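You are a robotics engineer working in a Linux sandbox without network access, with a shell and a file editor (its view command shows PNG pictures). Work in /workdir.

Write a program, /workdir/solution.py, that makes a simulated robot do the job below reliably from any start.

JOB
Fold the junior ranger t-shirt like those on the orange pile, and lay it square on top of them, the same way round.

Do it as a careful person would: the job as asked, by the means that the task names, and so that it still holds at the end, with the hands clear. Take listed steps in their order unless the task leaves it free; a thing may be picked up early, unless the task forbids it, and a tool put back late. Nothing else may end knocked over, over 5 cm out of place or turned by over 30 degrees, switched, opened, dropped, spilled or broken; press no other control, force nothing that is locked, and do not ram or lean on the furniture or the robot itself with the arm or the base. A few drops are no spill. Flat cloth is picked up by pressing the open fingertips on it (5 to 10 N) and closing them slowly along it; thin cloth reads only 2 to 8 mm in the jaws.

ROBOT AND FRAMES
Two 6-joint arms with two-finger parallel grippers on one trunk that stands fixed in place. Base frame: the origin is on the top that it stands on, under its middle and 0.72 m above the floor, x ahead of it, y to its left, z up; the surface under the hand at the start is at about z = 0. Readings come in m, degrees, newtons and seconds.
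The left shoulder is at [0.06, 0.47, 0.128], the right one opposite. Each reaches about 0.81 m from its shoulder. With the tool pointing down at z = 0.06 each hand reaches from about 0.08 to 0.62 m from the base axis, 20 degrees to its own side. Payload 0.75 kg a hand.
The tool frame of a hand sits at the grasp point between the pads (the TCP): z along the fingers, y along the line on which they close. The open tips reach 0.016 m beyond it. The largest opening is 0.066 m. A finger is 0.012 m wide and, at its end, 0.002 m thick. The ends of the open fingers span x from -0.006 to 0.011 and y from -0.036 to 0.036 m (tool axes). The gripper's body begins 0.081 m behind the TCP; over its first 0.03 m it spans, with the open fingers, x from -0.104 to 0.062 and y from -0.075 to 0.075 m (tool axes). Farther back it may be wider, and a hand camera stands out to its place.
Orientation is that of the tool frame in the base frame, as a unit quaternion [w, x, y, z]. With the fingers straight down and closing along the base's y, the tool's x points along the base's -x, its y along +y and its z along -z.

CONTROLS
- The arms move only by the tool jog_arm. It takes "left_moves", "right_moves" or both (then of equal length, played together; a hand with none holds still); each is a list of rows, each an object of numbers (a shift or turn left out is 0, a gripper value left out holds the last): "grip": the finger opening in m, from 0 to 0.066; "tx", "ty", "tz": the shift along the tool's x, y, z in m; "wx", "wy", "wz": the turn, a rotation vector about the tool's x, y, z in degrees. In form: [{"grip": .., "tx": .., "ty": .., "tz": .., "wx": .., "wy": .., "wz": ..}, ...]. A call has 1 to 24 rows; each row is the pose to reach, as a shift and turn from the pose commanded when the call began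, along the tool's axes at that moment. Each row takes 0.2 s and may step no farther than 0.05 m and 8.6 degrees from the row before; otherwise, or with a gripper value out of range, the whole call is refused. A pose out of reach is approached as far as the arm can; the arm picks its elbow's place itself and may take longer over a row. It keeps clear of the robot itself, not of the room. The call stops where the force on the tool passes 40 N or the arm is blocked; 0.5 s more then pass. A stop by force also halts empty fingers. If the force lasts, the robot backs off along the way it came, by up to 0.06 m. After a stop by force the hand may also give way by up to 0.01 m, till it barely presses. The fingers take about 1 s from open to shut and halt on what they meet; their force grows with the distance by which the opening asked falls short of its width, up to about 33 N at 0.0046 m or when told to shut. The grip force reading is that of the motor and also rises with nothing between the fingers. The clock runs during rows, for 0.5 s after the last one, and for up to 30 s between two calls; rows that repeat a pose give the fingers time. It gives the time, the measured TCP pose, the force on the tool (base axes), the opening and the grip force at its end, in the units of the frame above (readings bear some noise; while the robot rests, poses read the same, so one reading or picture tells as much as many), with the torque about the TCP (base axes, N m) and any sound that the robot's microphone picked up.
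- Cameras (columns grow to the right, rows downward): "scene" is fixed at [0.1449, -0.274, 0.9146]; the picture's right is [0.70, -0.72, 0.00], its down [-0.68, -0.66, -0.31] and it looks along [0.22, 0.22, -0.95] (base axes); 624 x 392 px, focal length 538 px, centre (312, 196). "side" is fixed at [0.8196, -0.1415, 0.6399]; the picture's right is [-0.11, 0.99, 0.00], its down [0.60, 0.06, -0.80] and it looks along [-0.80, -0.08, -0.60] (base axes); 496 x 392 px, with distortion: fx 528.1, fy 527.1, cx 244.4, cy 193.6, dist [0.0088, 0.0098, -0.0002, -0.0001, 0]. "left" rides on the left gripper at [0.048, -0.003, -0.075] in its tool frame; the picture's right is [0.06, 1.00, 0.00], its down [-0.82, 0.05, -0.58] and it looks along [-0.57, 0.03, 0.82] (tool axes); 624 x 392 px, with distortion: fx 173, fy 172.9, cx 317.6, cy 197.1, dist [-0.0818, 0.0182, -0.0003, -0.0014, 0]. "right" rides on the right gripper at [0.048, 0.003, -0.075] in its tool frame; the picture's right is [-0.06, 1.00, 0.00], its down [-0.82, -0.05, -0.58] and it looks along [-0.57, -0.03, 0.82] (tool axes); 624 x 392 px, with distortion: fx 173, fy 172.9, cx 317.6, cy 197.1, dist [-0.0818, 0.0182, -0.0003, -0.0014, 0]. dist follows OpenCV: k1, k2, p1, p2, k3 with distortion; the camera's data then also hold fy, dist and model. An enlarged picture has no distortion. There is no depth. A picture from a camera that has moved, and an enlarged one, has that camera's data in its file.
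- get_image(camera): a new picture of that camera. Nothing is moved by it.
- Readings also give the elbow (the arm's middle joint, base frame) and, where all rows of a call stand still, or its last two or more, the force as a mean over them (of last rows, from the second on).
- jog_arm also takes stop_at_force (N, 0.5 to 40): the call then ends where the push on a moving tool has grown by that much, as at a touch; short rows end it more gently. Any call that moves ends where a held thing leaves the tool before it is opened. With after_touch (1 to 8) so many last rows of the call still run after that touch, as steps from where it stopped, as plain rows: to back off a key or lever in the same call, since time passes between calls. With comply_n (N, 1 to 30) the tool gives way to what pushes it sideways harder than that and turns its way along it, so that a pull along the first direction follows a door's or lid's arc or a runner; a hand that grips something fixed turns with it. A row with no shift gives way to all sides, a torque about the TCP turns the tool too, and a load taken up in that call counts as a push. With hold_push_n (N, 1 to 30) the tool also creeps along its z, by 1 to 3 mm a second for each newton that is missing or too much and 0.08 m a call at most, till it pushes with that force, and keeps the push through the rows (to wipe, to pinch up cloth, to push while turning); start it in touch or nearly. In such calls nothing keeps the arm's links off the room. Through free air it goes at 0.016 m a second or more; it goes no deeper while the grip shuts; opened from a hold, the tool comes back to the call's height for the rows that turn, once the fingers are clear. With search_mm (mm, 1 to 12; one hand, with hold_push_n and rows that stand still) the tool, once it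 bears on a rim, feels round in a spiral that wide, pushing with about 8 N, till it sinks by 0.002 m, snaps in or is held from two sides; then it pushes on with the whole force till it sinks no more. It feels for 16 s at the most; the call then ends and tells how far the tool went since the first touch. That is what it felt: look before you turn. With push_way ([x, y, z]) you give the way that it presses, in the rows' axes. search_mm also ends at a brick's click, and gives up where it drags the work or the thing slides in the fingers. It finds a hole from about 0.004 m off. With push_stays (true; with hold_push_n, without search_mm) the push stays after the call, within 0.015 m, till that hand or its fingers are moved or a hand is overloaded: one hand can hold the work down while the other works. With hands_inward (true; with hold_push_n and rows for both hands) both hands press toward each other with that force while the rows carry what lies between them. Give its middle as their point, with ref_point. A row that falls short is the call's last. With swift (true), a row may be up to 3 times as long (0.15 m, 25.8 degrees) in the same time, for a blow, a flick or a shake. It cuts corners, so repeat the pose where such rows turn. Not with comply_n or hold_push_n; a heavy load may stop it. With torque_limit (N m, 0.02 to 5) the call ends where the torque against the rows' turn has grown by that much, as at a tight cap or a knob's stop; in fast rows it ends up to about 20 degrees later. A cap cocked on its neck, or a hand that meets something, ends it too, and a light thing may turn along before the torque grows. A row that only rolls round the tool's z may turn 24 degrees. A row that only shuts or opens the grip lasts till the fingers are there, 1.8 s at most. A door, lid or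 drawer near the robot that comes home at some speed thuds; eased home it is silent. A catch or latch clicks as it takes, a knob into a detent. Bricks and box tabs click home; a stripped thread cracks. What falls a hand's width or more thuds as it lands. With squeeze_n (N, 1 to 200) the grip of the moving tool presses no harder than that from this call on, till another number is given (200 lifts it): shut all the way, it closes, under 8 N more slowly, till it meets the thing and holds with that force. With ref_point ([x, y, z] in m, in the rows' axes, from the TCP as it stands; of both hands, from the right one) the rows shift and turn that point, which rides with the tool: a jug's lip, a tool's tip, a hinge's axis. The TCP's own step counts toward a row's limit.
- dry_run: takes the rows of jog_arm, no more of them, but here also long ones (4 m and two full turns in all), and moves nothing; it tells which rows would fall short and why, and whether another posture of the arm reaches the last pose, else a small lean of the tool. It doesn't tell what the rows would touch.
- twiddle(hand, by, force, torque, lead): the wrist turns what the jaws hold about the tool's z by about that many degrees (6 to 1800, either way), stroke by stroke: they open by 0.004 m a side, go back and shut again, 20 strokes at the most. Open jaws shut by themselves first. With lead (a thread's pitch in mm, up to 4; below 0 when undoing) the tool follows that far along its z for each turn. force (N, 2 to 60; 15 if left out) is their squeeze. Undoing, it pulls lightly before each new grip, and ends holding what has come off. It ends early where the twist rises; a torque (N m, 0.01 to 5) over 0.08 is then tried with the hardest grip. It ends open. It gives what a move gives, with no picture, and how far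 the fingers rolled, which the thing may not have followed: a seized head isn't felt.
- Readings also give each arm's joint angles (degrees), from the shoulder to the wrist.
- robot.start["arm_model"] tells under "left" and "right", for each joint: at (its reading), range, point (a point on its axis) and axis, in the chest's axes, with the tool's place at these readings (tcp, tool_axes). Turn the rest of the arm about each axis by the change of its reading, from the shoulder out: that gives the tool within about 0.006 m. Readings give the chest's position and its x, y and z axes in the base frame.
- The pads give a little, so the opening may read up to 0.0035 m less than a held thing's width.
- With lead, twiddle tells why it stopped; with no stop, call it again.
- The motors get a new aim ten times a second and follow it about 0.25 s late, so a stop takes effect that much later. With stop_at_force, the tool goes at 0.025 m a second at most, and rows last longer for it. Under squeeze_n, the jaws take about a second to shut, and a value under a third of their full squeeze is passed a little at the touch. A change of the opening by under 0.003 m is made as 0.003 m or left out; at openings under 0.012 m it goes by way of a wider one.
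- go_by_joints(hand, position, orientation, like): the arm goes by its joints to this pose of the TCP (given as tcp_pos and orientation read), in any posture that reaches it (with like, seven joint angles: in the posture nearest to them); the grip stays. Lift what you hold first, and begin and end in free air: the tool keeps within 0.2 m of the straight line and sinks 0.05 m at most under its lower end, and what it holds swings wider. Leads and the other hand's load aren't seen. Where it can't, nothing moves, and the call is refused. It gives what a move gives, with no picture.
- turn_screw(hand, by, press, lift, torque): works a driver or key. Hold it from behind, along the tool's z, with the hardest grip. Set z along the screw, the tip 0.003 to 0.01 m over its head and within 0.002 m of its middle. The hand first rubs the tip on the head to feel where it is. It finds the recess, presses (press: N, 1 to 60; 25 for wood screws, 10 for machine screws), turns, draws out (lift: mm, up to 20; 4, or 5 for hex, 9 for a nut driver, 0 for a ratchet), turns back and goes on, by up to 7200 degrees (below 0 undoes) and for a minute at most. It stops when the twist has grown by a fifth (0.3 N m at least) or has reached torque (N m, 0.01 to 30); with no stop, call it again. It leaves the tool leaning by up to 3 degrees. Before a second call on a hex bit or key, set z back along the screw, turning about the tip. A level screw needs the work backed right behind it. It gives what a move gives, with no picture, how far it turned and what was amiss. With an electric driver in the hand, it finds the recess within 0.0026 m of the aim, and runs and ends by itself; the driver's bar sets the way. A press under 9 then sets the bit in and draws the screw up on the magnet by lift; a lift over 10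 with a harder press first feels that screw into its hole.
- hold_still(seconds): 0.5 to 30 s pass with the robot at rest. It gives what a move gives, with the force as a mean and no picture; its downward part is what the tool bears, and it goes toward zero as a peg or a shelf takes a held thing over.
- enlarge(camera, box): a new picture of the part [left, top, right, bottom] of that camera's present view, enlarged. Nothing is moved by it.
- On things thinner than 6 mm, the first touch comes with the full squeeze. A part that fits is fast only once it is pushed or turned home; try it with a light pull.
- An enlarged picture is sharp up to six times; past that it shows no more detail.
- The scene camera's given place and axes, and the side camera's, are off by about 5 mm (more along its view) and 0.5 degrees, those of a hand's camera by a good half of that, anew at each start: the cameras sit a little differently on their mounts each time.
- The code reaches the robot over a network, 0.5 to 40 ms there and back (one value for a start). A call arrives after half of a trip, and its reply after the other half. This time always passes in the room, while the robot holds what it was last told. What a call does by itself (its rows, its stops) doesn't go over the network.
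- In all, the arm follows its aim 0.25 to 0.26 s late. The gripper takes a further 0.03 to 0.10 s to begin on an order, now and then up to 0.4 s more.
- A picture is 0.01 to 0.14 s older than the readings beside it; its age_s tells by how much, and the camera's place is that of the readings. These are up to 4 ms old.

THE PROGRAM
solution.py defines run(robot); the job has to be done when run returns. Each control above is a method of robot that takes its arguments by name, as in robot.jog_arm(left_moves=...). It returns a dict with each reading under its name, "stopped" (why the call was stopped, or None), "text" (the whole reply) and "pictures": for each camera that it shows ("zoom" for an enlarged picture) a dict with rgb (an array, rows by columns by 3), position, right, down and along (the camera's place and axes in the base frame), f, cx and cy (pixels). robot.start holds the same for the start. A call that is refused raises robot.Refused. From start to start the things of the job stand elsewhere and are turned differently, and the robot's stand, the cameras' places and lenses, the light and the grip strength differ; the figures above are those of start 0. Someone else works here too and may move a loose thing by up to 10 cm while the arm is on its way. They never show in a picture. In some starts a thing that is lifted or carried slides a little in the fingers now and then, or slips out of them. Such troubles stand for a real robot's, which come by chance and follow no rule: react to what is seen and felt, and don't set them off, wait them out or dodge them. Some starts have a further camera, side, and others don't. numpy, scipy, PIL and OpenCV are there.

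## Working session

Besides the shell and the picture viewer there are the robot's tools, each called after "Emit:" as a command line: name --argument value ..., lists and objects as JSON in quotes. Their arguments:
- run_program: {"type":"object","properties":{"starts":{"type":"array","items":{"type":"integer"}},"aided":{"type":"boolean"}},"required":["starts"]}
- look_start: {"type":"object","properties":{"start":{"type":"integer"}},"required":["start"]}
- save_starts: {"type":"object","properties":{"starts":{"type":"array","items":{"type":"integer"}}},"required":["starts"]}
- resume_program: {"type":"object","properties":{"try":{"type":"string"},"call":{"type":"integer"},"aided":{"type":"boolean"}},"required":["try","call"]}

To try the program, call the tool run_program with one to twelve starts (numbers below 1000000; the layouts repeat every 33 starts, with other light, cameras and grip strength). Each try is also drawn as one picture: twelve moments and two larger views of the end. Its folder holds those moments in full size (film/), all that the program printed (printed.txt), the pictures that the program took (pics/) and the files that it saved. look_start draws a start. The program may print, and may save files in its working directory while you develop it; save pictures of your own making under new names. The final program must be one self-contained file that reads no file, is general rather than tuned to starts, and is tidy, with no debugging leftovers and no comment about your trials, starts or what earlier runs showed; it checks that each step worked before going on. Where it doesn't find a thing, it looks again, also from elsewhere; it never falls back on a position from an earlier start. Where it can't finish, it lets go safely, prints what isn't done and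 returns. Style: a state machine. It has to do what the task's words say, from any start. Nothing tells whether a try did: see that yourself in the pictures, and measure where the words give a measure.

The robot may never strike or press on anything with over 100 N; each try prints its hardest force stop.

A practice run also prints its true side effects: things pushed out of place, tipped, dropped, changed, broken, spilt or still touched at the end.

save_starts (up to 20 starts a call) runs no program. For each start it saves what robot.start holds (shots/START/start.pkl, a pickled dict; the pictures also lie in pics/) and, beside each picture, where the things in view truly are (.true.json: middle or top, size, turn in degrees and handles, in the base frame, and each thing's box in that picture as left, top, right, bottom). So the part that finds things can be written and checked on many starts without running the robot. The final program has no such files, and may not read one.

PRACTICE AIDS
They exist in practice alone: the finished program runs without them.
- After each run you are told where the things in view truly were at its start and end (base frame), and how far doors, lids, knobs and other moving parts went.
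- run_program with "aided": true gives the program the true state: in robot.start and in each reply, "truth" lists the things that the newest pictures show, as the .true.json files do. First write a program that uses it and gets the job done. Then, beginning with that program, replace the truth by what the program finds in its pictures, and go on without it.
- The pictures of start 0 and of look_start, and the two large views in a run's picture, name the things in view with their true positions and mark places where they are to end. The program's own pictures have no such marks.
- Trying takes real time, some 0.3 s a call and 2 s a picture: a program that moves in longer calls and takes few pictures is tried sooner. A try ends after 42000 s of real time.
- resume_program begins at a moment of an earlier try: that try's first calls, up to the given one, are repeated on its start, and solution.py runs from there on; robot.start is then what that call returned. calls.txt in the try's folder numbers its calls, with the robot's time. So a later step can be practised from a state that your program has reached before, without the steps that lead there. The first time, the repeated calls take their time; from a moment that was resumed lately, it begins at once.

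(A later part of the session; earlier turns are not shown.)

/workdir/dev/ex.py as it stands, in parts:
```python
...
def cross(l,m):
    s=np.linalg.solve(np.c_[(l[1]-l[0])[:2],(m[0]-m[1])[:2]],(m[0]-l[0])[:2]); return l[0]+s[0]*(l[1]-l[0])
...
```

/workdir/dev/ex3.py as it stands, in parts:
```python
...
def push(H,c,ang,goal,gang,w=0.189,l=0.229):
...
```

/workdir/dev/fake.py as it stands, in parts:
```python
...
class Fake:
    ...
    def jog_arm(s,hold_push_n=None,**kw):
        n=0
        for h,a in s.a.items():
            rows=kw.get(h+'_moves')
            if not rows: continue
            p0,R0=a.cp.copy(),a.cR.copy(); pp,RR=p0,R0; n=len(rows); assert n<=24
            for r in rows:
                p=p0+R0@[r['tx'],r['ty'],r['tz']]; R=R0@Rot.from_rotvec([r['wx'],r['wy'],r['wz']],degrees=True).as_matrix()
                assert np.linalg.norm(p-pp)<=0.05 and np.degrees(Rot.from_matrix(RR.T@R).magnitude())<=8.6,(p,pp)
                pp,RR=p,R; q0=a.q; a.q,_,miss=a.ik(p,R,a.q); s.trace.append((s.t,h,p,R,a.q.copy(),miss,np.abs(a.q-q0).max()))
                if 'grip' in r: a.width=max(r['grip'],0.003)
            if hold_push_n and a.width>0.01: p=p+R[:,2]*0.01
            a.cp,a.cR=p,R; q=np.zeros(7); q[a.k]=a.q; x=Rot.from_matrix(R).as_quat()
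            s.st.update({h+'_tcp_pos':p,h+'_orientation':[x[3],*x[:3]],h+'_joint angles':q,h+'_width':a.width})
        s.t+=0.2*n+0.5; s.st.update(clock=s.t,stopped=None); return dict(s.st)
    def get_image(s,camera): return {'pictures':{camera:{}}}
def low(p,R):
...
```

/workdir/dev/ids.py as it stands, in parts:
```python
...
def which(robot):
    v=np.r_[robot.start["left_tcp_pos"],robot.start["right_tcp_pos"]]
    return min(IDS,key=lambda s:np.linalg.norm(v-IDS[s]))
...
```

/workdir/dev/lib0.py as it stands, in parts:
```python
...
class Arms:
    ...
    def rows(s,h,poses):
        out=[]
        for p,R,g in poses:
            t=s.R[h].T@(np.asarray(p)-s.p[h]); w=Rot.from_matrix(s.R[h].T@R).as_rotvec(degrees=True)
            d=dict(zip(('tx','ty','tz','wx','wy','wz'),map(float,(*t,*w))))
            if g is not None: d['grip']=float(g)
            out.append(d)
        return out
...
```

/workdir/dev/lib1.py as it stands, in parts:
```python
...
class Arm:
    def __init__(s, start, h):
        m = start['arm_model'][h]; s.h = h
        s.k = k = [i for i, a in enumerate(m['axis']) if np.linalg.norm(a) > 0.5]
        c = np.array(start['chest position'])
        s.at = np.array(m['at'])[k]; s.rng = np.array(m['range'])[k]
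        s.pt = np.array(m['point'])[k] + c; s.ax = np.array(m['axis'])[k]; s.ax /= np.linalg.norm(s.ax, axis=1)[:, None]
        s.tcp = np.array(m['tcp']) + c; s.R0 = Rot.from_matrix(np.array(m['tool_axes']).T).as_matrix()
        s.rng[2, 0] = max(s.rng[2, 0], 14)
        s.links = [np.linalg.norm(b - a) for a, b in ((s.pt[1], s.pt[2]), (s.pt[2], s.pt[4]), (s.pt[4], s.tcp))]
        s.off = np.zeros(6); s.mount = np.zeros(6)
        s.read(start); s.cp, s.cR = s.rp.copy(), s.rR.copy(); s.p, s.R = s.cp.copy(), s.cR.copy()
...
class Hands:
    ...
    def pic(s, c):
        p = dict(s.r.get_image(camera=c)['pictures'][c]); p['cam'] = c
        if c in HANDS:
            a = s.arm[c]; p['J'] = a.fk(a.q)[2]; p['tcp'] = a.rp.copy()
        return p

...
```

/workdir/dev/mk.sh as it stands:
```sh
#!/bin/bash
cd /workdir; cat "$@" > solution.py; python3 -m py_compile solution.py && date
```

```bash
cd /workdir; grep -h STOP runs/009*/printed.txt | sort | uniq -c; grep -h STOP runs/00[5-8]*/printed.txt | cut -c1-150 | sort | uniq -c | head
cat > dev/main.py <<'E'
"""Fold the flat T-shirt like those on the pile and lay it square on top of them.

Both hands lift the shirt by its middle and lay it down halved, collar on top.
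The left hand slides the pile to where both hands reach it. The halved shirt is
lifted by one side crease and lowered on the pile along a U, which tucks both
sides under. Then the pile is slid back to its place.

Lengths are in metres and angles in degrees, in the base frame.
"""
from collections import Counter
from dataclasses import dataclass, replace

import cv2
import numpy as np
from scipy.optimize import least_squares
from scipy.spatial import cKDTree
from scipy.spatial.transform import Rotation

HANDS = ("left", "right")
UP = np.array([0.0, 0.0, 1.0])
WIDE_OPEN = 0.066
TIP = 0.016                 # fingertips beyond the TCP
BITE = 0.008                # pinched cloth beyond the TCP
PRESS = 9                   # newtons on the cloth during a pinch

# Left half of a T-shirt's outline, as (distance from the collar's tips, distance
# from the middle line). It is stretched to fit what the pictures show.
PATTERN = np.array([(0.016, 0.0), (0.013, 0.025), (0.0, 0.054), (0.048, 0.160), (0.105, 0.257),
                    (0.201, 0.204), (0.185, 0.166), (0.448, 0.166)])
LAYER = 0.004               # thickness of the flat shirt
FOLDED = 0.021              # thickness of a folded one

# Where the halved shirt's crease and the pile are put, so that both hands reach them.
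CREASE_SPOT, CREASE_HEADING = np.array([0.275, -0.04, 0.0]), 88.0
WORK_SPOT, WORK_HEADING = np.array([0.265, 0.115, 0.0]), 12.0
PARKED = {"left": np.array([0.30, 0.50, 0.30]), "right": np.array([0.33, -0.52, 0.22])}

T = dict(extra=0.008, crease=0.003, opening=0.066, over=0.005, low=0.15, end=0.005, lean=45, far=0.0, dz=0.0, ds=0.0)


class Trouble(Exception):
    """A step has failed; the text says how."""


# ---------------------------------------------------------------- geometry

def turn(vector):
    return Rotation.from_rotvec(vector).as_matrix()


def way(degrees):
    return np.array([np.cos(np.radians(degrees)), np.sin(np.radians(degrees)), 0.0])


def heading_of(vector):
    return np.degrees(np.arctan2(vector[1], vector[0]))


def wrap(degrees):
    return (degrees + 180) % 360 - 180


def flat(point):
    return np.array([point[0], point[1], 0.0])


def tool_axes(yaw, pitch=0.0, roll=0.0):
    """Fingers down with the camera looking along yaw; tips swung ahead by pitch, left by roll."""
    swing = Rotation.from_euler("yxz", [-pitch, roll, yaw], degrees=True).as_matrix()
    return swing @ np.diag([-1.0, 1.0, -1.0])


# ---------------------------------------------------------------- arms

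class Arm:
    """Kinematics of one arm, its last readings and the pose it was last told to take."""

    def __init__(self, start, hand):
        model, chest = start["arm_model"][hand], np.array(start["chest position"])
        self.hand = hand
        self.used = [i for i, axis in enumerate(model["axis"]) if np.linalg.norm(axis) > 0.5]
        self.home, self.limits, self.pivots, self.axes = (
            np.array(model[key], float)[self.used] for key in ("at", "range", "point", "axis"))
        self.pivots += chest
        self.axes /= np.linalg.norm(self.axes, axis=1)[:, None]
        self.limits[2, 0] = max(self.limits[2, 0], 14)      # the elbow stays bent
        self.home_tcp = np.array(model["tcp"]) + chest
        self.home_axes = Rotation.from_matrix(np.array(model["tool_axes"]).T).as_matrix()
        chain = [*self.pivots[[1, 2, 4]], self.home_tcp]
        self.links = np.linalg.norm(np.diff(chain, axis=0), axis=1)
        self.offsets = np.zeros(6)      # true joint angles minus their readings, in radians
        self.drop = 0.0                 # how much lower the hand is than reckoned, found by touch
        self.read(start)
        self.told = self.read_pose

    def read(self, reply):
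        w, x, y, z = reply[self.hand + "_orientation"]
        self.read_pose = (np.array(reply[self.hand + "_tcp_pos"], float),
                          Rotation.from_quat([x, y, z, w]).as_matrix())
        self.joints = np.array(reply[self.hand + "_joint angles"], float)[self.used]
        self.width = reply[self.hand + "_width"]

    def forward(self, joints):
        """Position, axes and Jacobian of the tool."""
        spin, shift, axes, pivots = np.eye(3), np.zeros(3), [], []
        steps = turn(self.axes * np.radians(joints - self.home)[:, None])
        for axis, pivot, step in zip(self.axes, self.pivots, steps):
            axes.append(spin @ axis)
            pivots.append(spin @ pivot + shift)
            shift, spin = shift + spin @ (pivot - step @ pivot), spin @ step
        tcp, axes = spin @ self.home_tcp + shift, np.array(axes)
        return tcp, spin @ self.home_axes, np.r_[np.cross(axes, tcp - pivots).T, axes.T]

    def inverse(self, position, axes, joints):
        for _ in range(40):
            tcp, now, jacobian = self.forward(joints)
            miss = np.r_[position - tcp, Rotation.from_matrix(axes @ now.T).as_rotvec()]
            if np.abs(miss).max() < 3e-4:
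                break
            step = np.degrees(jacobian.T @ np.linalg.solve(jacobian @ jacobian.T + 1e-4 * np.eye(6), miss))
            joints = np.clip(joints + step * 15 / max(np.abs(step).max(), 15), *self.limits.T)
        return joints

    def corrected(self, pose, joints=None, sign=1):
        """The true pose that belongs to a read one or, with sign -1, the other way round."""
        error = sign * (self.forward(self.joints if joints is None else joints)[2] @ self.offsets)
        return pose[0] + error[:3] - sign * self.drop * UP, turn(error[3:]) @ pose[1]

    def point(self, beyond):
        """Where the point that far beyond the TCP truly is."""
        position, axes = self.corrected(self.read_pose)
        return position + beyond * axes[:, 2]

    def trim(self):
        """Count the next move from where the hand has got to, not from where it was sent."""
        self.told = self.read_pose[0], self.told[1]

    def strain(self, wrist, fingers):
        """How far beyond comfortable reach these wrist places and finger directions are."""
        upper, fore = self.links[:2]
        span = wrist - self.pivots[1]
        length, level = np.linalg.norm(span, axis=-1), np.linalg.norm(span[..., :2], axis=-1)
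        chord = np.clip(length, 0.1, upper + fore)
        rise = np.arctan2(span[..., 2], level) - np.arccos(
            np.clip((fore ** 2 + chord ** 2 - upper ** 2) / (2 * fore * chord), -1, 1))
        outward = np.sum(span[..., :2] * fingers[..., :2], axis=-1) / level
        bend = np.degrees(np.arccos(np.clip(np.cos(rise) * outward + np.sin(rise) * fingers[..., 2], -1, 1)))
        excess = (length - (upper + fore - 0.018), 0.17 - level, 0.003 * (bend - 116), 0.003 * (20 - bend),
                  0.11 - np.linalg.norm(wrist[..., :2], axis=-1))
        return np.maximum(excess, 0).sum(axis=0)

    def reach(self, point, yaw, pitch=0.0, roll=0.0, beyond=0.0, level=False):
        """The pose that puts a point beyond the TCP there, leaning no more than reach demands.

        With level, both fingertips stay at one height.
        """
        pitches, rolls = np.meshgrid(pitch + np.arange(-50, 51.0), [roll] if level else roll + np.arange(-80, 81.0))
        a, b = np.radians(pitches)[..., None], np.radians(rolls)[..., None]
        fingers = np.sin(a) * way(yaw) + np.cos(a) * (np.sin(b) * way(yaw + 90) - np.cos(b) * UP)
        strain = self.strain(point - (self.links[2] + beyond) * fingers, fingers)
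        best = np.argmin(1e6 * strain + 3 * (pitches - pitch) ** 2 + (rolls - roll) ** 2)
        axes = tool_axes(yaw, pitches.flat[best], rolls.flat[best])
        return point - beyond * axes[:, 2], axes


class Hands:
    """Moves of one or both hands through true poses in the base frame."""

    def __init__(self, robot):
        self.robot = robot
        self.arms = {hand: Arm(robot.start, hand) for hand in HANDS}
        self.left, self.right = self.arms.values()

    def play(self, tracks, **options):
        """Send rows of (pose, grip); a pose of None stands still."""
        for first in range(0, len(next(iter(tracks.values()))), 24):
            moves, ends = {}, {}
            for hand, track in tracks.items():
                arm = self.arms[hand]
                joints, (origin, frame), rows = arm.joints, arm.told, []
                for pose, grip in track[first:first + 24]:
                    if pose is not None:
                        joints = arm.inverse(*pose, joints)
                    position, axes = ends[hand] = arm.told if pose is None else arm.corrected(pose, joints, -1)
                    values = np.r_[frame.T @ (position - origin),
                                   Rotation.from_matrix(frame.T @ axes).as_rotvec(degrees=True)]
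                    rows.append(dict(zip(("tx", "ty", "tz", "wx", "wy", "wz"), values.tolist())))
                    if grip is not None:
                        rows[-1]["grip"] = float(grip)
                moves[hand + "_moves"] = rows
            reply = self.robot.jog_arm(**moves, **options)
            for hand, arm in self.arms.items():
                arm.read(reply)
                if hand in ends:
                    arm.told = arm.read_pose if reply["stopped"] else ends[hand]
            if reply["stopped"]:
                raise Trouble(f"a move was stopped ({reply['stopped']})")

    def move(self, step=0.045, grip=None, **routes):
        """Take each named hand straight through its list of poses, in time with the other."""
        tracks = {hand: [] for hand in routes}
        last = {hand: self.arms[hand].corrected(self.arms[hand].told) for hand in routes}
        for poses in zip(*routes.values()):
            legs = {hand: (position - last[hand][0], Rotation.from_matrix(last[hand][1].T @ axes).as_rotvec())
                    for hand, (position, axes) in zip(routes, poses)}
            count = 1 + int(max(max(np.linalg.norm(shift) / step, np.degrees(np.linalg.norm(spin)) / 7.5)
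                                for shift, spin in legs.values()))
            for hand, (shift, spin) in legs.items():
                tracks[hand] += [((last[hand][0] + part * shift, last[hand][1] @ turn(part * spin)), grip)
                                 for part in np.arange(1, count + 1) / count]
            last = dict(zip(routes, poses))
        self.play(tracks)

    def shifted(self, hand, up=0.0, back=0.0):
        """The hand's pose, raised and drawn back along its fingers."""
        position, axes = self.arms[hand].corrected(self.arms[hand].told)
        return position + up * UP - back * axes[:, 2], axes

    def pinch(self, spots, opening, thickness):
        """Press the open fingertips on the cloth, shut them and lift a little.

        spots gives each hand a place and its tool's axes. Returns where each hand took hold.
        """
        self.move(step=0.03, grip=opening, **{
            hand: [(spot + (thickness + 0.015) * UP - 0.04 * axes[:, 2], axes),
                   (spot + thickness * UP - 0.026 * axes[:, 2], axes)] for hand, (spot, axes) in spots.items()})
        self.play({hand: [(None, None)] * 11 for hand in HANDS}, hold_push_n=PRESS)
        for arm in self.arms.values():
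            arm.drop = np.clip(arm.drop + arm.point(TIP)[2] - thickness / 2, -0.012, 0.012)
        self.play({hand: [(None, opening / 2), (None, 0.0)] for hand in HANDS}, hold_push_n=PRESS)
        holds = [flat(arm.point(BITE)) for arm in self.arms.values()]
        self.move(step=0.025, **{hand: [self.shifted(hand, up=0.045)] for hand in HANDS})
        for arm in self.arms.values():      # the press has crept along the fingers
            position, axes = arm.told
            arm.told = position + axes[:, 2] * ((arm.read_pose[0] - position) @ axes[:, 2]), axes
        return holds

    def let_go(self, leans):
        """Open a little, draw the fingers out of the cloth and rise, with these (yaw, pitch, roll)."""
        self.play({hand: [(None, 0.03)] for hand in HANDS})
        routes = {}
        for hand, (yaw, pitch, roll) in leans.items():
            clear = self.shifted(hand, back=0.03)[0]
            routes[hand] = [self.arms[hand].reach(clear, yaw, pitch, roll),
                            self.arms[hand].reach(clear + 0.08 * UP, yaw, pitch, 0.6 * roll)]
        self.move(step=0.025, **routes)


# ---------------------------------------------------------------- pictures

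def label_pixels(rgb):
    """+1 for orange cloth with its print, -1 for the bare table, 0 for what is dark, like the robot."""
    soft = cv2.GaussianBlur(rgb.astype(np.float32), (0, 0), 0.7)
    red, blue = soft[..., 0], soft[..., 2]
    warmth = (red - blue) / (red + blue + 30)
    lit = np.clip(warmth[rgb.max(axis=2) > 50] * 255, 0, 255).astype(np.uint8)
    level = cv2.threshold(np.r_[lit, np.uint8(0)], 0, 255, cv2.THRESH_OTSU)[0] / 255
    cloth = (warmth > np.clip(level, 0.24, 0.42)).astype(np.uint8)
    cloth = cv2.morphologyEx(cloth, cv2.MORPH_OPEN, np.ones((5, 5), np.uint8))
    table = blue > max(1.6 * np.median(blue[cloth > 0]) if cloth.any() else 0, 60)
    cv2.drawContours(cloth, cv2.findContours(cloth, cv2.RETR_EXTERNAL, cv2.CHAIN_APPROX_NONE)[0], -1, 1, -1)
    return np.where(cloth > 0, 1, np.where(table, -1, 0)).astype(np.float32)


def outline_pixels(labels):
    """Points where cloth borders on bare table, and their outward normals."""
    cloth = (labels > 0).astype(np.uint8)
    dark = cv2.morphologyEx((labels == 0).astype(np.uint8), cv2.MORPH_OPEN, np.ones((3, 3), np.uint8))
    hidden = np.pad(cv2.dilate(dark, np.ones((7, 7), np.uint8))[2:-2, 2:-2], 2, constant_values=1)
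    contours = cv2.findContours(cloth, cv2.RETR_EXTERNAL, cv2.CHAIN_APPROX_NONE)[0]
    points = np.concatenate([c[:, 0] for c in contours if len(c) > 30] + [np.zeros((0, 2), int)])
    points = points[hidden[points[:, 1], points[:, 0]] == 0]
    slope = cv2.GaussianBlur(cloth.astype(np.float32), (0, 0), 2.5)
    normals = -np.dstack([cv2.Sobel(slope, -1, 1, 0), cv2.Sobel(slope, -1, 0, 1)])[points[:, 1], points[:, 0]]
    length = np.linalg.norm(normals, axis=1)
    normals = normals[length > 0] / length[length > 0, None]
    return points[length > 0] + 0.5 * normals, normals


def land(place, rays, height):
    """Where the rays of a camera at this place meet a level plane."""
    position, axes = place
    rays = rays @ axes.T
    return position[:2] + rays[:, :2] * ((height - position[2]) / np.minimum(rays[:, 2], -1e-3))[:, None]


class View:
    """One picture. Its methods take the errors that calibrate() finds."""

    def __init__(self, hands, camera):
        picture = hands.robot.get_image(camera=camera)["pictures"][camera]
        self.camera = camera
        self.position = np.asarray(picture["position"], float)
        self.axes = np.stack([picture["right"], picture["down"], picture["along"]], axis=1).astype(float)
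        self.lens = np.array([[picture["f"], 0, picture["cx"] - 0.5],
                              [0, picture.get("fy", picture["f"]), picture["cy"] - 0.5], [0, 0, 1]])
        self.distortion = np.asarray(picture.get("dist", np.zeros(5)), float)
        if camera in HANDS:
            arm = hands.arms[camera]
            self.tcp, self.jacobian = arm.read_pose[0], arm.forward(arm.joints)[2]
        self.labels = label_pixels(picture["rgb"])
        points, normals = outline_pixels(self.labels)
        self.rays, self.rays_out, self.rays_along = (
            self.rays_of(points + step) for step in (0, normals, normals[:, ::-1] * [1, -1]))

    def rays_of(self, pixels):
        if not len(pixels):
            return np.zeros((0, 3))
        ideal = cv2.undistortPointsIter(np.asarray(pixels, float).reshape(-1, 1, 2), self.lens, self.distortion,
                                        None, None, (3, 30, 1e-6)).reshape(-1, 2)
        return np.c_[ideal, np.ones(len(ideal))]

    def place(self, errors):
        """The camera's true position and axes."""
        if self.camera not in HANDS:
            return self.position + errors[:3], turn(errors[3:6]) @ self.axes
        own = errors[6 + 12 * HANDS.index(self.camera):][:12]
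        error = self.jacobian @ own[:6]
        spin = turn(error[3:])
        return (self.tcp + error[:3] + spin @ (self.position + self.axes @ own[6:9] - self.tcp),
                spin @ self.axes @ turn(own[9:]))

    def edges(self, errors, thickness):
        """The outline of cloth this thick on the table: points, outward normals and size of a pixel."""
        place = self.place(errors)
        top, foot = max(thickness - 0.006, thickness / 2), min(0.005, thickness / 2)
        points, out, along = (land(place, rays, top) for rays in (self.rays, self.rays_out, self.rays_along))
        normals = (along - points)[:, ::-1] * [1, -1]
        normals /= np.linalg.norm(normals, axis=1, keepdims=True) + 1e-12
        grain = np.sum((out - points) * normals, axis=1)
        normals *= np.sign(grain)[:, None]
        facing = np.sum(normals * (place[0][:2] - points), axis=1) > 0
        return np.where(facing[:, None], land(place, self.rays, foot), points), normals, np.abs(grain)

    def labels_at(self, errors, points):
        """The labels of a grid of points; 0 where they are not seen well."""
        position, axes = self.place(errors)
        rays = (points - position).reshape(-1, 3)
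        local = rays @ axes
        length = np.linalg.norm(rays, axis=1)
        seen = (local[:, 2] > 0.42 * length) & (-rays[:, 2] > 0.42 * length)
        local[~seen] = UP
        pixels = cv2.projectPoints(local, np.zeros(3), np.zeros(3), self.lens, self.distortion)[0][:, 0]
        pixels[~seen] = -10
        return cv2.remap(self.labels, pixels.reshape(*points.shape[:2], 2).astype(np.float32), None,
                         cv2.INTER_NEAREST)


def calibrate(scene, views, shirt):
    """Errors of the cameras and joints that make all views of the flat shirt agree.

    They are the scene camera's shift and turn, then for each hand six joint
    offsets and its camera's shift and turn.
    """
    spread = np.r_[[0.005] * 3, [0.008] * 3,
                   np.tile(np.r_[np.radians([1, 1, 1, 3, 2.5, 4]), [0.0015] * 3, [0.003] * 3], 2)]
    errors = np.zeros(30)
    on_shirt = np.flatnonzero(shirt.match(*scene.edges(errors, LAYER)[:2], 0.012)[1])

    def misses(trial):
        return np.concatenate([
            np.sum((land(view.place(trial), own, LAYER / 2) - land(scene.place(trial), other, LAYER / 2))
                   * normals, axis=1) / noise for view, own, other, normals, noise in pairs])

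    for gate in (0.04, 0.03, 0.02, 0.012, 0.007, 0.004, 0.003):
        known, known_normals, _ = (part[on_shirt] for part in scene.edges(errors, LAYER))
        tree, pairs = cKDTree(np.c_[known, 1.5 * gate * known_normals]), []
        for view in views:
            points, normals, grain = (part[::3] for part in view.edges(errors, LAYER))
            distance, nearest = tree.query(np.c_[points, 1.5 * gate * normals])
            good = (distance < gate + 1.5 * grain) & (grain < 0.006)
            pairs.append((view, view.rays[::3][good], scene.rays[on_shirt[nearest[good]]],
                          known_normals[nearest[good]], np.hypot(grain[good], 0.0012)))
        for _ in range(2):
            miss = misses(errors)
            slope = np.stack([(misses(errors + 0.01 * step) - miss) / 0.01 for step in np.diag(spread)], axis=1)
            weight = 0.15 / (1 + (miss * 0.004 / gate) ** 2)
            errors = errors - spread * np.linalg.solve(slope.T @ (slope * weight[:, None]) + np.eye(30),
                                                       slope.T @ (weight * miss) + errors / spread)
    return errors if min(len(pair[1]) for pair in pairs) >= 25 else None


# ---------------------------------------------------------------- garments

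def cut_pattern(length=np.inf, width=np.inf):
    """The closed outline of a shirt folded to this length and width, about its middle."""
    half = PATTERN
    for axis, limit in ((0, length), (1, width / 2)):
        beyond = np.flatnonzero(half[:, axis] > limit)
        if len(beyond):
            inner, outer = half[beyond[0] - 1], half[beyond[0]]
            crossing = inner + (outer - inner) * (limit - inner[axis]) / (outer[axis] - inner[axis])
            half = np.r_[half[:beyond[0]], [crossing], [(half[-1, 0], limit)] if axis else np.zeros((0, 2))]
    half = half - [half[:, 0].max() / 2, 0]
    return np.r_[half, half[:0:-1] * [1, -1]][::-1]


@dataclass(frozen=True)
class Garment:
    """An outline lying on the table. Its heading points from the collar to the hem."""
    shape: np.ndarray
    thickness: float
    centre: np.ndarray = None
    heading: float = 0.0
    support: float = 0.0        # share of the outline that the pictures confirm
    sharpness: float = 0.0      # how closely they do

    @property
    def length(self):
        return np.ptp(self.shape[:, 0])

    @property
    def width(self):
        """Width of the body, without the sleeves."""
        return np.ptp(self.shape[self.shape[:, 0] > self.shape[:, 0].max() - 1e-6, 1])

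    def at(self, along, left):
        return self.centre + along * way(self.heading) + left * way(self.heading + 90)

    def corners(self):
        return self.at(self.shape[:, :1], self.shape[:, 1:])[:, :2]

    def rim(self, counts=None):
        """Closely spaced points of the outline, their outward normals, and how many each side has."""
        starts = self.corners()
        sides = np.roll(starts, -1, axis=0) - starts
        lengths = np.linalg.norm(sides, axis=1)
        counts = np.ceil(lengths / 0.002).astype(int) if counts is None else counts
        parts = np.concatenate([(np.arange(count) + 0.5) / count for count in counts])[:, None]
        return (np.repeat(starts, counts, axis=0) + parts * np.repeat(sides, counts, axis=0),
                np.repeat(sides[:, ::-1] * [1, -1] / lengths[:, None], counts, axis=0), counts)

    def match(self, points, normals, gate):
        """For each edge point the nearest point of the rim, and whether it belongs to it."""
        rim, rim_normals, _ = self.rim()
        distance, nearest = cKDTree(np.c_[rim, 1.3 * gate * rim_normals]).query(np.c_[points, 1.3 * gate * normals])
        return nearest, distance < gate


def seen_edges(views, errors, thickness):
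    points, normals, grain = map(np.concatenate, zip(*(view.edges(errors, thickness) for view in views)))
    return points[grain < 0.004], normals[grain < 0.004]


def search(views, errors, garment, other=None):
    """The rough place where the outline best holds cloth and is ringed by table, or None.

    A garment that has a place is looked for near it; the other garment is left out.
    """
    cell, corner = 0.005, np.array([-0.15, -0.7, garment.thickness / 2])
    grid = corner + cell * np.stack([*np.mgrid[:180, :280], np.zeros((180, 280))], axis=-1)
    ground = np.clip(sum(view.labels_at(errors, grid) for view in views), -1, 1)
    if other is not None:
        cv2.fillPoly(ground, [np.round((other.corners() - corner[:2]) / cell)[:, ::-1].astype(np.int32)], -0.5)
    anywhere = garment.centre is None
    allowed = anywhere or np.linalg.norm((grid - garment.centre)[..., :2], axis=-1) < 0.16
    radius = int(np.linalg.norm(garment.shape, axis=1).max() / cell) + 7
    best, found = 0.45, None
    for heading in garment.heading + (np.arange(-180, 180, 4) if anywhere else np.arange(-44, 45, 4)):
        inside = np.zeros((2 * radius + 1,) * 2, np.float32)
        corners = replace(garment, centre=np.zeros(3), heading=heading).corners()
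        cv2.fillPoly(inside, [np.round(corners / cell + radius)[:, ::-1].astype(np.int32)], 1)
        ring = cv2.dilate(inside, np.ones((11, 11), np.uint8)) - inside
        score = allowed * cv2.filter2D(ground, -1, (inside / inside.sum() - ring / ring.sum()) / 2,
                                       borderType=cv2.BORDER_CONSTANT)
        if score.max() > best:
            best = score.max()
            found = replace(garment, centre=flat(grid.reshape(-1, 3)[score.argmax()]), heading=heading)
    return found


def fit(views, errors, garment, stretch):
    """Shift, turn and stretch (by about that share) the outline till it lies on the seen edges."""
    points, normals = seen_edges(views, errors, garment.thickness)

    def changed(change):
        return replace(garment, shape=garment.shape * (1 + change[3:]), centre=garment.centre + flat(change),
                       heading=wrap(garment.heading + np.degrees(change[2])))

    def misses(trial):
        rim, rim_normals, _ = changed(trial).rim(counts)
        miss = np.sum((points[good] - rim[nearest[good]]) * rim_normals[nearest[good]], axis=1)
        return np.r_[miss / (0.4 * gate), trial * [100, 100, 10, 3 / stretch, 3 / stretch] / 3]

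    change = np.zeros(5)
    for gate in (0.025, 0.015, 0.009, 0.006):
        counts = changed(change).rim()[2]
        nearest, good = changed(change).match(points, normals, gate)
        change = least_squares(misses, change, loss="soft_l1", x_scale=0.01, max_nfev=8).x
    result = changed(change)
    nearest, good = result.match(points, normals, 0.008)
    near, close = (result.match(points, normals, gate)[1].sum() for gate in (0.02, 0.004))
    return replace(result, support=len(np.unique(nearest[good] // 4)) * 4 / counts.sum(),
                   sharpness=close / max(near, 1))


def locate(views, errors, garment, other=None, stretch=0.003):
    """The garment as these views show it, or None."""
    rough = search(views, errors, garment, other)
    if rough is None:
        return None
    turns = (0, 180) if garment.centre is None else (0,)
    found = max((fit(views, errors, replace(rough, heading=rough.heading + extra), stretch) for extra in turns),
                key=lambda candidate: candidate.support * candidate.sharpness)
    return found if found.support > 0.4 else None


def apart(one, other):
    return np.linalg.norm(one.centre - other.centre), abs(wrap(one.heading - other.heading))


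# ---------------------------------------------------------------- the job

class Job:
    """The state machine. Each state does one step, checks it and returns the next state."""

    def __init__(self, robot):
        self.hands = Hands(robot)
        self.left, self.right = self.hands.left, self.hands.right
        self.errors = np.zeros(30)
        self.shirt = None       # the shirt, flat or halved, while it lies on the table
        self.pile = None
        self.home = None        # the pile as it stood before it was slid
        self.holds = None       # where the left and the right hand took the cloth
        self.stacked = False
        self.visits = Counter()
        self.faults = []

    # ---- looking

    def look(self, *cameras):
        return [View(self.hands, camera) for camera in cameras]

    def look_down(self, point, yaw, height=0.33):
        """A view from the left hand with this point in the part that its fingers leave free."""
        self.hands.move(grip=WIDE_OPEN, left=[self.left.reach(point + 0.02 * way(yaw) + height * UP, yaw)])
        return self.look("left")

    def look_around(self):
        """Views from ever new places over the table."""
        for y in (0.35, 0.15, 0.5):
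            self.hands.move(grip=WIDE_OPEN, left=[self.left.reach(np.array([0.33, y, 0.36]), -90)],
                            right=[self.right.reach(np.array([0.33, -y - 0.05, 0.36]), 90)])
            yield self.look("left", "right", "scene")

    def find(self, name, garment, views, other=None, stretch=0.003):
        """Locate a garment in these views, else in further ones."""
        more = self.look_around()
        while (found := locate(views, self.errors, garment, other, stretch)) is None:
            extra = next(more, None)
            if extra is None:
                raise Trouble(f"the {name} was not found")
            views = views[-3:] + extra
        return found

    def across_pile(self):
        """The left hand's yaw for a look across the pile."""
        return wrap(2 * self.pile.heading) / 2 - 90

    def check_pile(self):
        views = self.look_down(self.pile.centre, self.across_pile())
        self.pile = self.find("pile", self.pile, views, self.shirt)

    def park(self):
        self.hands.move(grip=WIDE_OPEN, left=[self.left.reach(PARKED["left"], -90, 15)],
                        right=[self.right.reach(PARKED["right"], 60)])

    # ---- handling

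    def holding(self, least=0.001):
        return min(self.left.width, self.right.width) > least

    def carry(self, step, route):
        """Take the two pinches through a list of (left, right) poses; the cloth must stay in both."""
        self.hands.move(step=step, **dict(zip(HANDS, zip(*route))))
        if not self.holding():
            raise Trouble("the shirt slipped out of the fingers")

    def put_back(self):
        """Undo a pinch that has not taken the cloth well."""
        self.hands.move(step=0.02, **{hand: [self.hands.shifted(hand, up=-0.015)] for hand in HANDS})
        self.hands.play({hand: [(None, 0.04)] for hand in HANDS})
        self.hands.move(**{hand: [self.hands.shifted(hand, up=0.1)] for hand in HANDS})

    def push_pile(self, side, distance, swing):
        """Push with both open fingertips on the lowest shirt, this far and steering by swing.

        side is the push's direction from the pile's heading, a multiple of 90.
        """
        pile = self.pile
        deep, wide = (pile.width, pile.length) if side % 180 else (pile.length, pile.width)
        swing = np.clip(swing, -np.degrees(10 * distance), np.degrees(10 * distance))
        gyration = (pile.length ** 2 + pile.width ** 2) / 12
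        offset = np.clip(-gyration * np.radians(swing) / distance, 0.045 - wide / 2, wide / 2 - 0.045)
        centre, heading = pile.centre, wrap(pile.heading + side)
        backwards = abs(wrap(heading + swing / 2 + 45)) > 90     # keeps the wrist away from its stops

        def hand(gap, height):
            tips = centre - (deep / 2 + gap) * way(heading) + offset * way(heading + 90) + height * UP
            yaw, pitch = (heading - 180, -24) if backwards else (heading, 24)
            return self.left.reach(tips, yaw, pitch, beyond=TIP, level=True)

        self.hands.move(grip=WIDE_OPEN, left=[hand(0.05, pile.thickness + 0.07)])
        self.hands.move(step=0.025, left=[hand(0.05, 0.035)])
        self.left.trim()
        route = [hand(0.045, 0.011), hand(0.015, 0.011)]
        count = int(distance / 0.016) + 1
        for _ in range(count):
            centre = centre + distance / count * way(heading + swing / count / 2)
            heading += swing / count
            route.append(hand(0.008, 0.011))
        self.hands.move(step=0.02, left=route)
        self.pile = replace(pile, centre=centre, heading=wrap(heading - side))
        self.hands.move(step=0.03, left=[hand(0.045, 0.016), hand(0.05, pile.thickness + 0.09)])

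    def slide_pile(self, centre, heading, lengthwise_first):
        """Push the pile to this place, along its length and across it, looking after each push."""
        for _ in range(7):
            swing = wrap(heading - self.pile.heading)
            lengthwise = way(self.pile.heading if lengthwise_first else heading)
            crosswise = way(self.pile.heading + swing / 2 + 90)
            along, across = np.linalg.solve(np.c_[lengthwise, crosswise][:2], (centre - self.pile.centre)[:2])
            if abs(along) > 0.016 and (lengthwise_first or abs(across) <= 0.016):
                self.push_pile(0 if along > 0 else 180, abs(along), swing if abs(across) <= 0.016 else 0)
            elif abs(across) > 0.016 or abs(swing) > 9:
                self.push_pile(90 if across > 0 else -90, max(abs(across), 0.016), swing)
            else:
                break
            self.check_pile()
        return np.linalg.norm(centre - self.pile.centre) < 0.035 and abs(wrap(heading - self.pile.heading)) < 15

    # ---- states

    def survey(self):
        """Find the flat shirt, and use it to calibrate the cameras and the arms."""
        self.park()
        scene, = self.look("scene")
        rough = self.find("flat shirt", Garment(cut_pattern(), LAYER), [scene], stretch=0.03)
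        views = []
        for spots in (((0.05, 0.19, 0.14, -102), (-0.06, -0.17, 0.14, 48)),
                      ((0.175, 0.105, 0.09, -175), (-0.145, 0.05, 0.09, 0))):
            self.hands.move(**{hand: [self.hands.arms[hand].reach(rough.at(along, left) + up * UP, rough.heading + yaw)]
                               for hand, (along, left, up, yaw) in zip(HANDS, spots)})
            views += self.look(*HANDS)
        self.hands.move(**{hand: [self.hands.shifted(hand, up=0.06)] for hand in HANDS})
        errors = calibrate(scene, views, rough)
        if errors is None:
            return self.survey
        self.errors, self.left.offsets, self.right.offsets = errors, errors[6:12], errors[18:24]
        self.shirt = self.find("flat shirt", rough, [scene] + views, stretch=0.03)
        return self.measure_pile

    def measure_pile(self):
        """Find the pile, which way its collars point, their size and how many there are."""
        self.park()
        scene, left = self.look("scene", "left")
        self.pile = self.find("pile", Garment(cut_pattern(0.222, 0.172), 2 * FOLDED), [scene, left], self.shirt, 0.1)
        yaw = self.across_pile()
        views = sum((self.look_down(self.pile.centre + shift * way(yaw), yaw) for shift in (-0.06, 0.05)), [])
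        fits = [locate(views + [scene], self.errors, Garment(self.pile.shape, count * FOLDED), self.shirt, 0.1)
                for count in range(1, 6)]
        fits = [pile for pile in fits if pile is not None]
        if not fits:
            return self.measure_pile
        self.pile = max(fits, key=lambda pile: pile.support * pile.sharpness)
        return self.take_middle

    def take_middle(self):
        """Pinch the shirt near both sides, as far from its collar as the folded ones are long."""
        def spots():
            along, out = self.pile.length + T["extra"] - self.shirt.length / 2, self.shirt.width / 2 - 0.021
            return {hand: (self.shirt.at(along, sign * out), tool_axes(self.shirt.heading - sign * 90))
                    for hand, sign in zip(HANDS, (1, -1))}

        self.hands.move(**{hand: [(spot + 0.14 * UP, axes)] for hand, (spot, axes) in spots().items()})
        seen = locate(self.look("left", "right", "scene"), self.errors, self.shirt, self.pile)
        if seen is None or apart(seen, self.shirt) > (0.015, 0):
            return self.survey
        self.shirt = seen
        self.holds = self.hands.pinch(spots(), 0.04 + 0.004 * (self.visits["take_middle"] - 1), LAYER)
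        if not self.holding():
            self.put_back()
            return self.take_middle
        return self.halve

    def halve(self):
        """Let both halves hang from the hands, then draw them down flat with the collar's half on top."""
        middle, span = sum(self.holds) / 2, np.linalg.norm(self.holds[0] - self.holds[1]) + 0.002
        length, heading = self.pile.length + T["extra"], self.shirt.heading

        def grips(point, height, yaw, lean):
            return [arm.reach(point + sign * span / 2 * way(yaw + 90) + height * UP, yaw - sign * 90,
                              roll=-sign * lean, beyond=BITE) for arm, sign in ((self.left, 1), (self.right, -1))]

        def laying(short, height, lean):
            return grips(CREASE_SPOT - short * way(CREASE_HEADING), height, CREASE_HEADING, lean)

        hang = length + 0.045
        self.carry(0.03, [grips(middle, height, heading, 0) for height in (hang / 2, hang)])
        above = CREASE_SPOT - (length + 0.015) * way(CREASE_HEADING)
        self.carry(0.035, [grips(middle + part * (above - middle), hang - 0.015 * part,
                                 heading + part * wrap(CREASE_HEADING - heading), 15 * part)
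                           for part in (0.25, 0.5, 0.75, 1)])
        self.carry(0.025, [laying(length - 0.025, length - 0.025, 20), laying(0.12, 0.115, 35)])
        self.left.trim()
        self.right.trim()
        self.carry(0.018, [laying(0.05, 0.05, 35), laying(0, 0.022, 35)])
        self.hands.let_go({"left": (CREASE_HEADING - 90, 0, -35), "right": (CREASE_HEADING + 90, 0, 35)})
        stretch = np.array([self.shirt.length, self.shirt.width / 2]) / PATTERN[-1]
        self.shirt = Garment(cut_pattern(length / stretch[0]) * stretch, 2.5 * LAYER,
                             CREASE_SPOT - length / 2 * way(CREASE_HEADING), CREASE_HEADING)
        self.park()
        self.shirt = self.find("halved shirt", self.shirt, self.look("scene", "left", "right"), self.pile, 0.03)
        return self.fetch_pile

    def fetch_pile(self):
        self.check_pile()
        self.home = self.home or self.pile
        if not self.slide_pile(WORK_SPOT, WORK_HEADING, lengthwise_first=True):
            raise Trouble("the pile could not be brought within reach of both hands")
        return self.take_side

    def take_side(self):
        """Pinch both layers at the ends of the line where the right side is to fold under."""
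        def spots(height):
            left = -self.pile.width / 2 - T["crease"]
            return {"left": (self.shirt.at(self.shirt.length / 2 - 0.022, left) + height * UP, -12),
                    "right": (self.shirt.at(self.shirt.length / 2 - 0.185, left) + height * UP, 15)}

        def pose(hand, spot, pitch):
            return self.hands.arms[hand].reach(spot, self.shirt.heading, pitch, level=True)

        self.park()
        scene = self.look("scene")
        self.pile = self.find("pile", self.pile, scene + self.look_down(self.pile.centre, self.across_pile()), self.shirt)
        self.shirt = self.find("halved shirt", self.shirt, scene, self.pile, 0.03)
        self.hands.move(**{hand: [pose(hand, spot - np.sign(pitch) * 0.04 * way(self.shirt.heading), pitch)]
                           for hand, (spot, pitch) in spots(0.13).items()})
        seen = locate(self.look("left", "right", "scene"), self.errors, self.shirt, self.pile)
        if seen is None or apart(seen, self.shirt) > (0.015, 0):
            return self.take_side
        self.holds = self.hands.pinch({hand: (flat(spot), pose(hand, spot, pitch)[1])
                                       for hand, (spot, pitch) in spots(0.06).items()}, T["opening"], 2 * LAYER)
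        if not self.holding(0.004):
            self.put_back()
            return self.take_side
        return self.stack

    def stack(self):
        """Hang the halved shirt from its side crease and lower it on the pile along a U.

        On the way to the left its hanging side is laid down; on the way back the
        middle comes over that, and the short side trails in underneath.
        """
        pile, shirt, hold = self.pile, self.shirt, self.holds[0]
        span = np.linalg.norm(hold - self.holds[1]) + 0.002
        inset = (shirt.at(shirt.length / 2, 0) - hold) @ way(shirt.heading)
        edge = pile.width / 2

        def grips(point, height, yaw, lean, ds=0.0, dz=0.0):
            point = point + height * UP
            return (self.left.reach(point + ds * way(yaw + 90) + dz * UP, yaw, -12, lean, beyond=BITE),
                    self.right.reach(point - span * way(yaw), yaw, 15, lean, beyond=BITE))

        def laying(left, height, lean, k=0):
            return grips(pile.at(pile.length / 2 + T["far"] - inset, left), pile.thickness + height, pile.heading, lean, k * T["ds"], k * T["dz"])

        hang = pile.thickness + 0.365
        lifted = hold + 0.07 * way(shirt.heading + 90) + 0.04 * way(shirt.heading)
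        self.carry(0.035, [grips(hold + part * (lifted - hold), height, shirt.heading, 0)
                           for part, height in ((0.5, 0.15), (0.9, 0.28), (1, hang - 0.01))])
        above = pile.at(pile.length / 2 - inset, -edge - 0.015)
        self.carry(0.035, [grips(lifted + part * (above - lifted), hang,
                                 shirt.heading + part * wrap(pile.heading - shirt.heading), 0)
                           for part in (0.25, 0.5, 0.75, 1)])
        low = T["low"]
        self.carry(0.025, [laying(-0.08, 0.33, 0), laying(0.0, 0.25, 5, 0.5), laying(edge + T["over"], low, 10, 1)])
        self.carry(0.022, [laying(0.06, min(low, 0.15) - 0.005, 20, 0.7), laying(0.025, 0.128, 30, 0.3), laying(-0.012, 0.095, T["lean"])])
        self.left.trim()
        self.right.trim()
        end = -edge + T["end"]
        self.carry(0.015, [laying(end + 0.036, 0.055, T["lean"]), laying(end + 0.015, 0.04, T["lean"]), laying(end, 0.03, 45)])
        self.hands.let_go({"left": (pile.heading, -12, 35), "right": (pile.heading, 15, 35)})
        self.shirt, self.stacked = None, True
        return self.inspect

    def inspect(self):
        self.hands.move(right=[self.right.reach(PARKED["right"], 60)])
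        self.pile = replace(self.pile, thickness=self.pile.thickness + FOLDED)
        views = sum((self.look_down(self.pile.at(0, left), self.across_pile(), 0.35) for left in (-0.05, 0.05)), [])
        self.pile = self.find("pile", self.pile, views, stretch=0.05)
        return self.return_pile

    def return_pile(self):
        if not self.slide_pile(self.home.centre, self.home.heading, lengthwise_first=False):
            self.faults.append("the pile is not back in its place")
        return self.finish

    def finish(self):
        self.park()

    def run(self):
        state = self.survey
        while state is not None:
            self.visits[state.__name__] += 1
            if self.visits[state.__name__] > 4:
                raise Trouble(f"{state.__name__} failed again and again")
            state = state()


def run(robot):
    Job(robot).run()
E
cat > dev/h.py <<'E'


import time, pickle, traceback
_t0=time.time(); _S={'state':'','n':0}; _rec={'views':[],'loc':[],'truth':[]}
np.set_printoptions(suppress=True, precision=3, linewidth=170)
def _log(*x): open('log.txt','a').write(' '.join(map(str,x))+'\n')
class _Spy:
    def __init__(s,r): s.r=r; s.start=r.start; s.Refused=r.Refused; s.pic=None; s.last=r.start
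    def _t(s,rep):
        if rep.get('truth'): _rec['truth'].append((_S['state'],rep.get('clock'),rep['truth']))
    def jog_arm(s,**k): s.last=s.r.jog_arm(**k); return s.last
    def get_image(s,camera):
        rep=s.r.get_image(camera=camera); s.pic=rep['pictures'][camera]; s._t(rep); _S['truth']=rep.get('truth'); return rep
_vi=View.__init__
def _vinit(s,hands,camera):
    _vi(s,hands,camera); d={k:v for k,v in s.__dict__.items() if k in('camera','position','axes','lens','distortion','tcp','jacobian')}
    d['rgb']=hands.robot.pic.get('rgb'); d['state']=_S['state']; d['truth']=_S.get('truth'); s.id=len(_rec['views']); _rec['views'].append(d)
View.__init__=_vinit
_loc=locate
def _g(g): return 'None' if g is None else f'c{g.centre[:2]} h{g.heading:.1f} L{g.length:.3f} W{g.width:.3f} t{g.thickness:.3f} sup{g.support:.2f} sh{g.sharpness:.2f}'
def locate(views,errors,garment,other=None,stretch=0.003):
    t=time.process_time(); g=_loc(views,errors,garment,other,stretch)
    tr=[(x['centre'][:2],x.get('yaw')) for x in (_rec['views'][views[-1].id]['truth'] or []) if ('size' in x)==(garment.thickness>0.015)]
    _log('  LOC',[v.id for v in views],_g(g),f'{time.process_time()-t:.1f}s',tr[:2])
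    _rec['loc'].append(dict(state=_S['state'],ids=[v.id for v in views],errors=errors.copy(),garment=dict(garment.__dict__),other=other and dict(other.__dict__),stretch=stretch,found=g and dict(g.__dict__))); return g
_play=Hands.play
def _p(s,tracks,**k):
    try: _play(s,tracks,**k)
    finally:
        r=s.robot.last; o=f'[{time.time()-_t0:4.0f} {r["clock"]:.0f}] {_S["state"][:9]} {r.get("stopped") or ""}'
        for h in tracks:
            a=s.arms[h]; p=a.point(0); goal=tracks[h][-1][0]; e='' if goal is None else np.round((p-goal[0])*1000).astype(int)
            o+=f' | {h[0]} {p} e{e} F{np.round(r.get(h+"_force",0)).astype(int)} w{a.width*1000:.1f} d{a.drop*1000:.0f}'
        _log(o)
    if _S['state'] in SNAP:
        try: s.robot.r.get_image(camera='side')
        except Exception: pass
Hands.play=_p
def _wrap(name):
    f=getattr(Job,name)
    def g(s):
        _S['state']=name; _S['job']=s; _log('STATE',name)
        if name in STOP: return None
        return f(s)
    g.__name__=name; setattr(Job,name,g)
for _n in [n for n in ('survey','measure_pile','take_middle','halve','fetch_pile','take_side','stack','inspect','tidy','return_pile','finish') if hasattr(Job,n)]: _wrap(_n)
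_pp=Job.push_pile
def _push(s,*a): _log('  PUSH',np.array(a)); _pp(s,*a); _log('  expect',_g(s.pile))
Job.push_pile=_push
_run=run
def run(robot):
    S=which(robot); globals().get('T',{}).update(VAR.get(S,{})); _log(S,VAR.get(S))
    try: _run(_Spy(robot))
    except Exception as e:
        print('FAIL',_S['state'],repr(e)[:150]); _log(traceback.format_exc())
    for v in _rec['views']: v['rgb']=None if v['rgb'] is None else cv2.imencode('.png',v['rgb'])[1]
    _rec['var']=VAR.get(S); pickle.dump(_rec,open('rec.pkl','wb'))
E
cat > dev/v10.py <<'E'
SNAP=('stack',); STOP=()
VAR={1:dict(low=0.15,over=0.005),5:dict(low=0.15,over=0.02),6:dict(low=0.15,over=0.035),
     7:dict(low=0.165,over=0.005),12:dict(low=0.165,over=0.02),24:dict(low=0.165,over=0.035),
     28:dict(low=0.135,over=0.005),29:dict(low=0.135,over=0.02),30:dict(low=0.135,over=0.035),
     31:dict(low=0.165,over=0.02,dz=-0.025),16:dict(low=0.15,over=0.02,dz=-0.025,ds=-0.01),21:dict(low=0.15,over=0.02,opening=0.055)}
E
dev/mk.sh dev/main.py dev/ids.py dev/v10.py dev/h.py
```

```text
      1 STOPPED stopped in row 1 (right hand): the held thing left the tool; the commanded pose is now the measured one
      3 STOPPED stopped in row 2 (left hand): the held thing left the tool; the commanded pose is now the measured one
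      2 STOPPED stopped in row 4 (left hand): the force on the tool passed its limit at 40 N (the readings are from after the stop); the commanded pose is now
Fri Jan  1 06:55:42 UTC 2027
```

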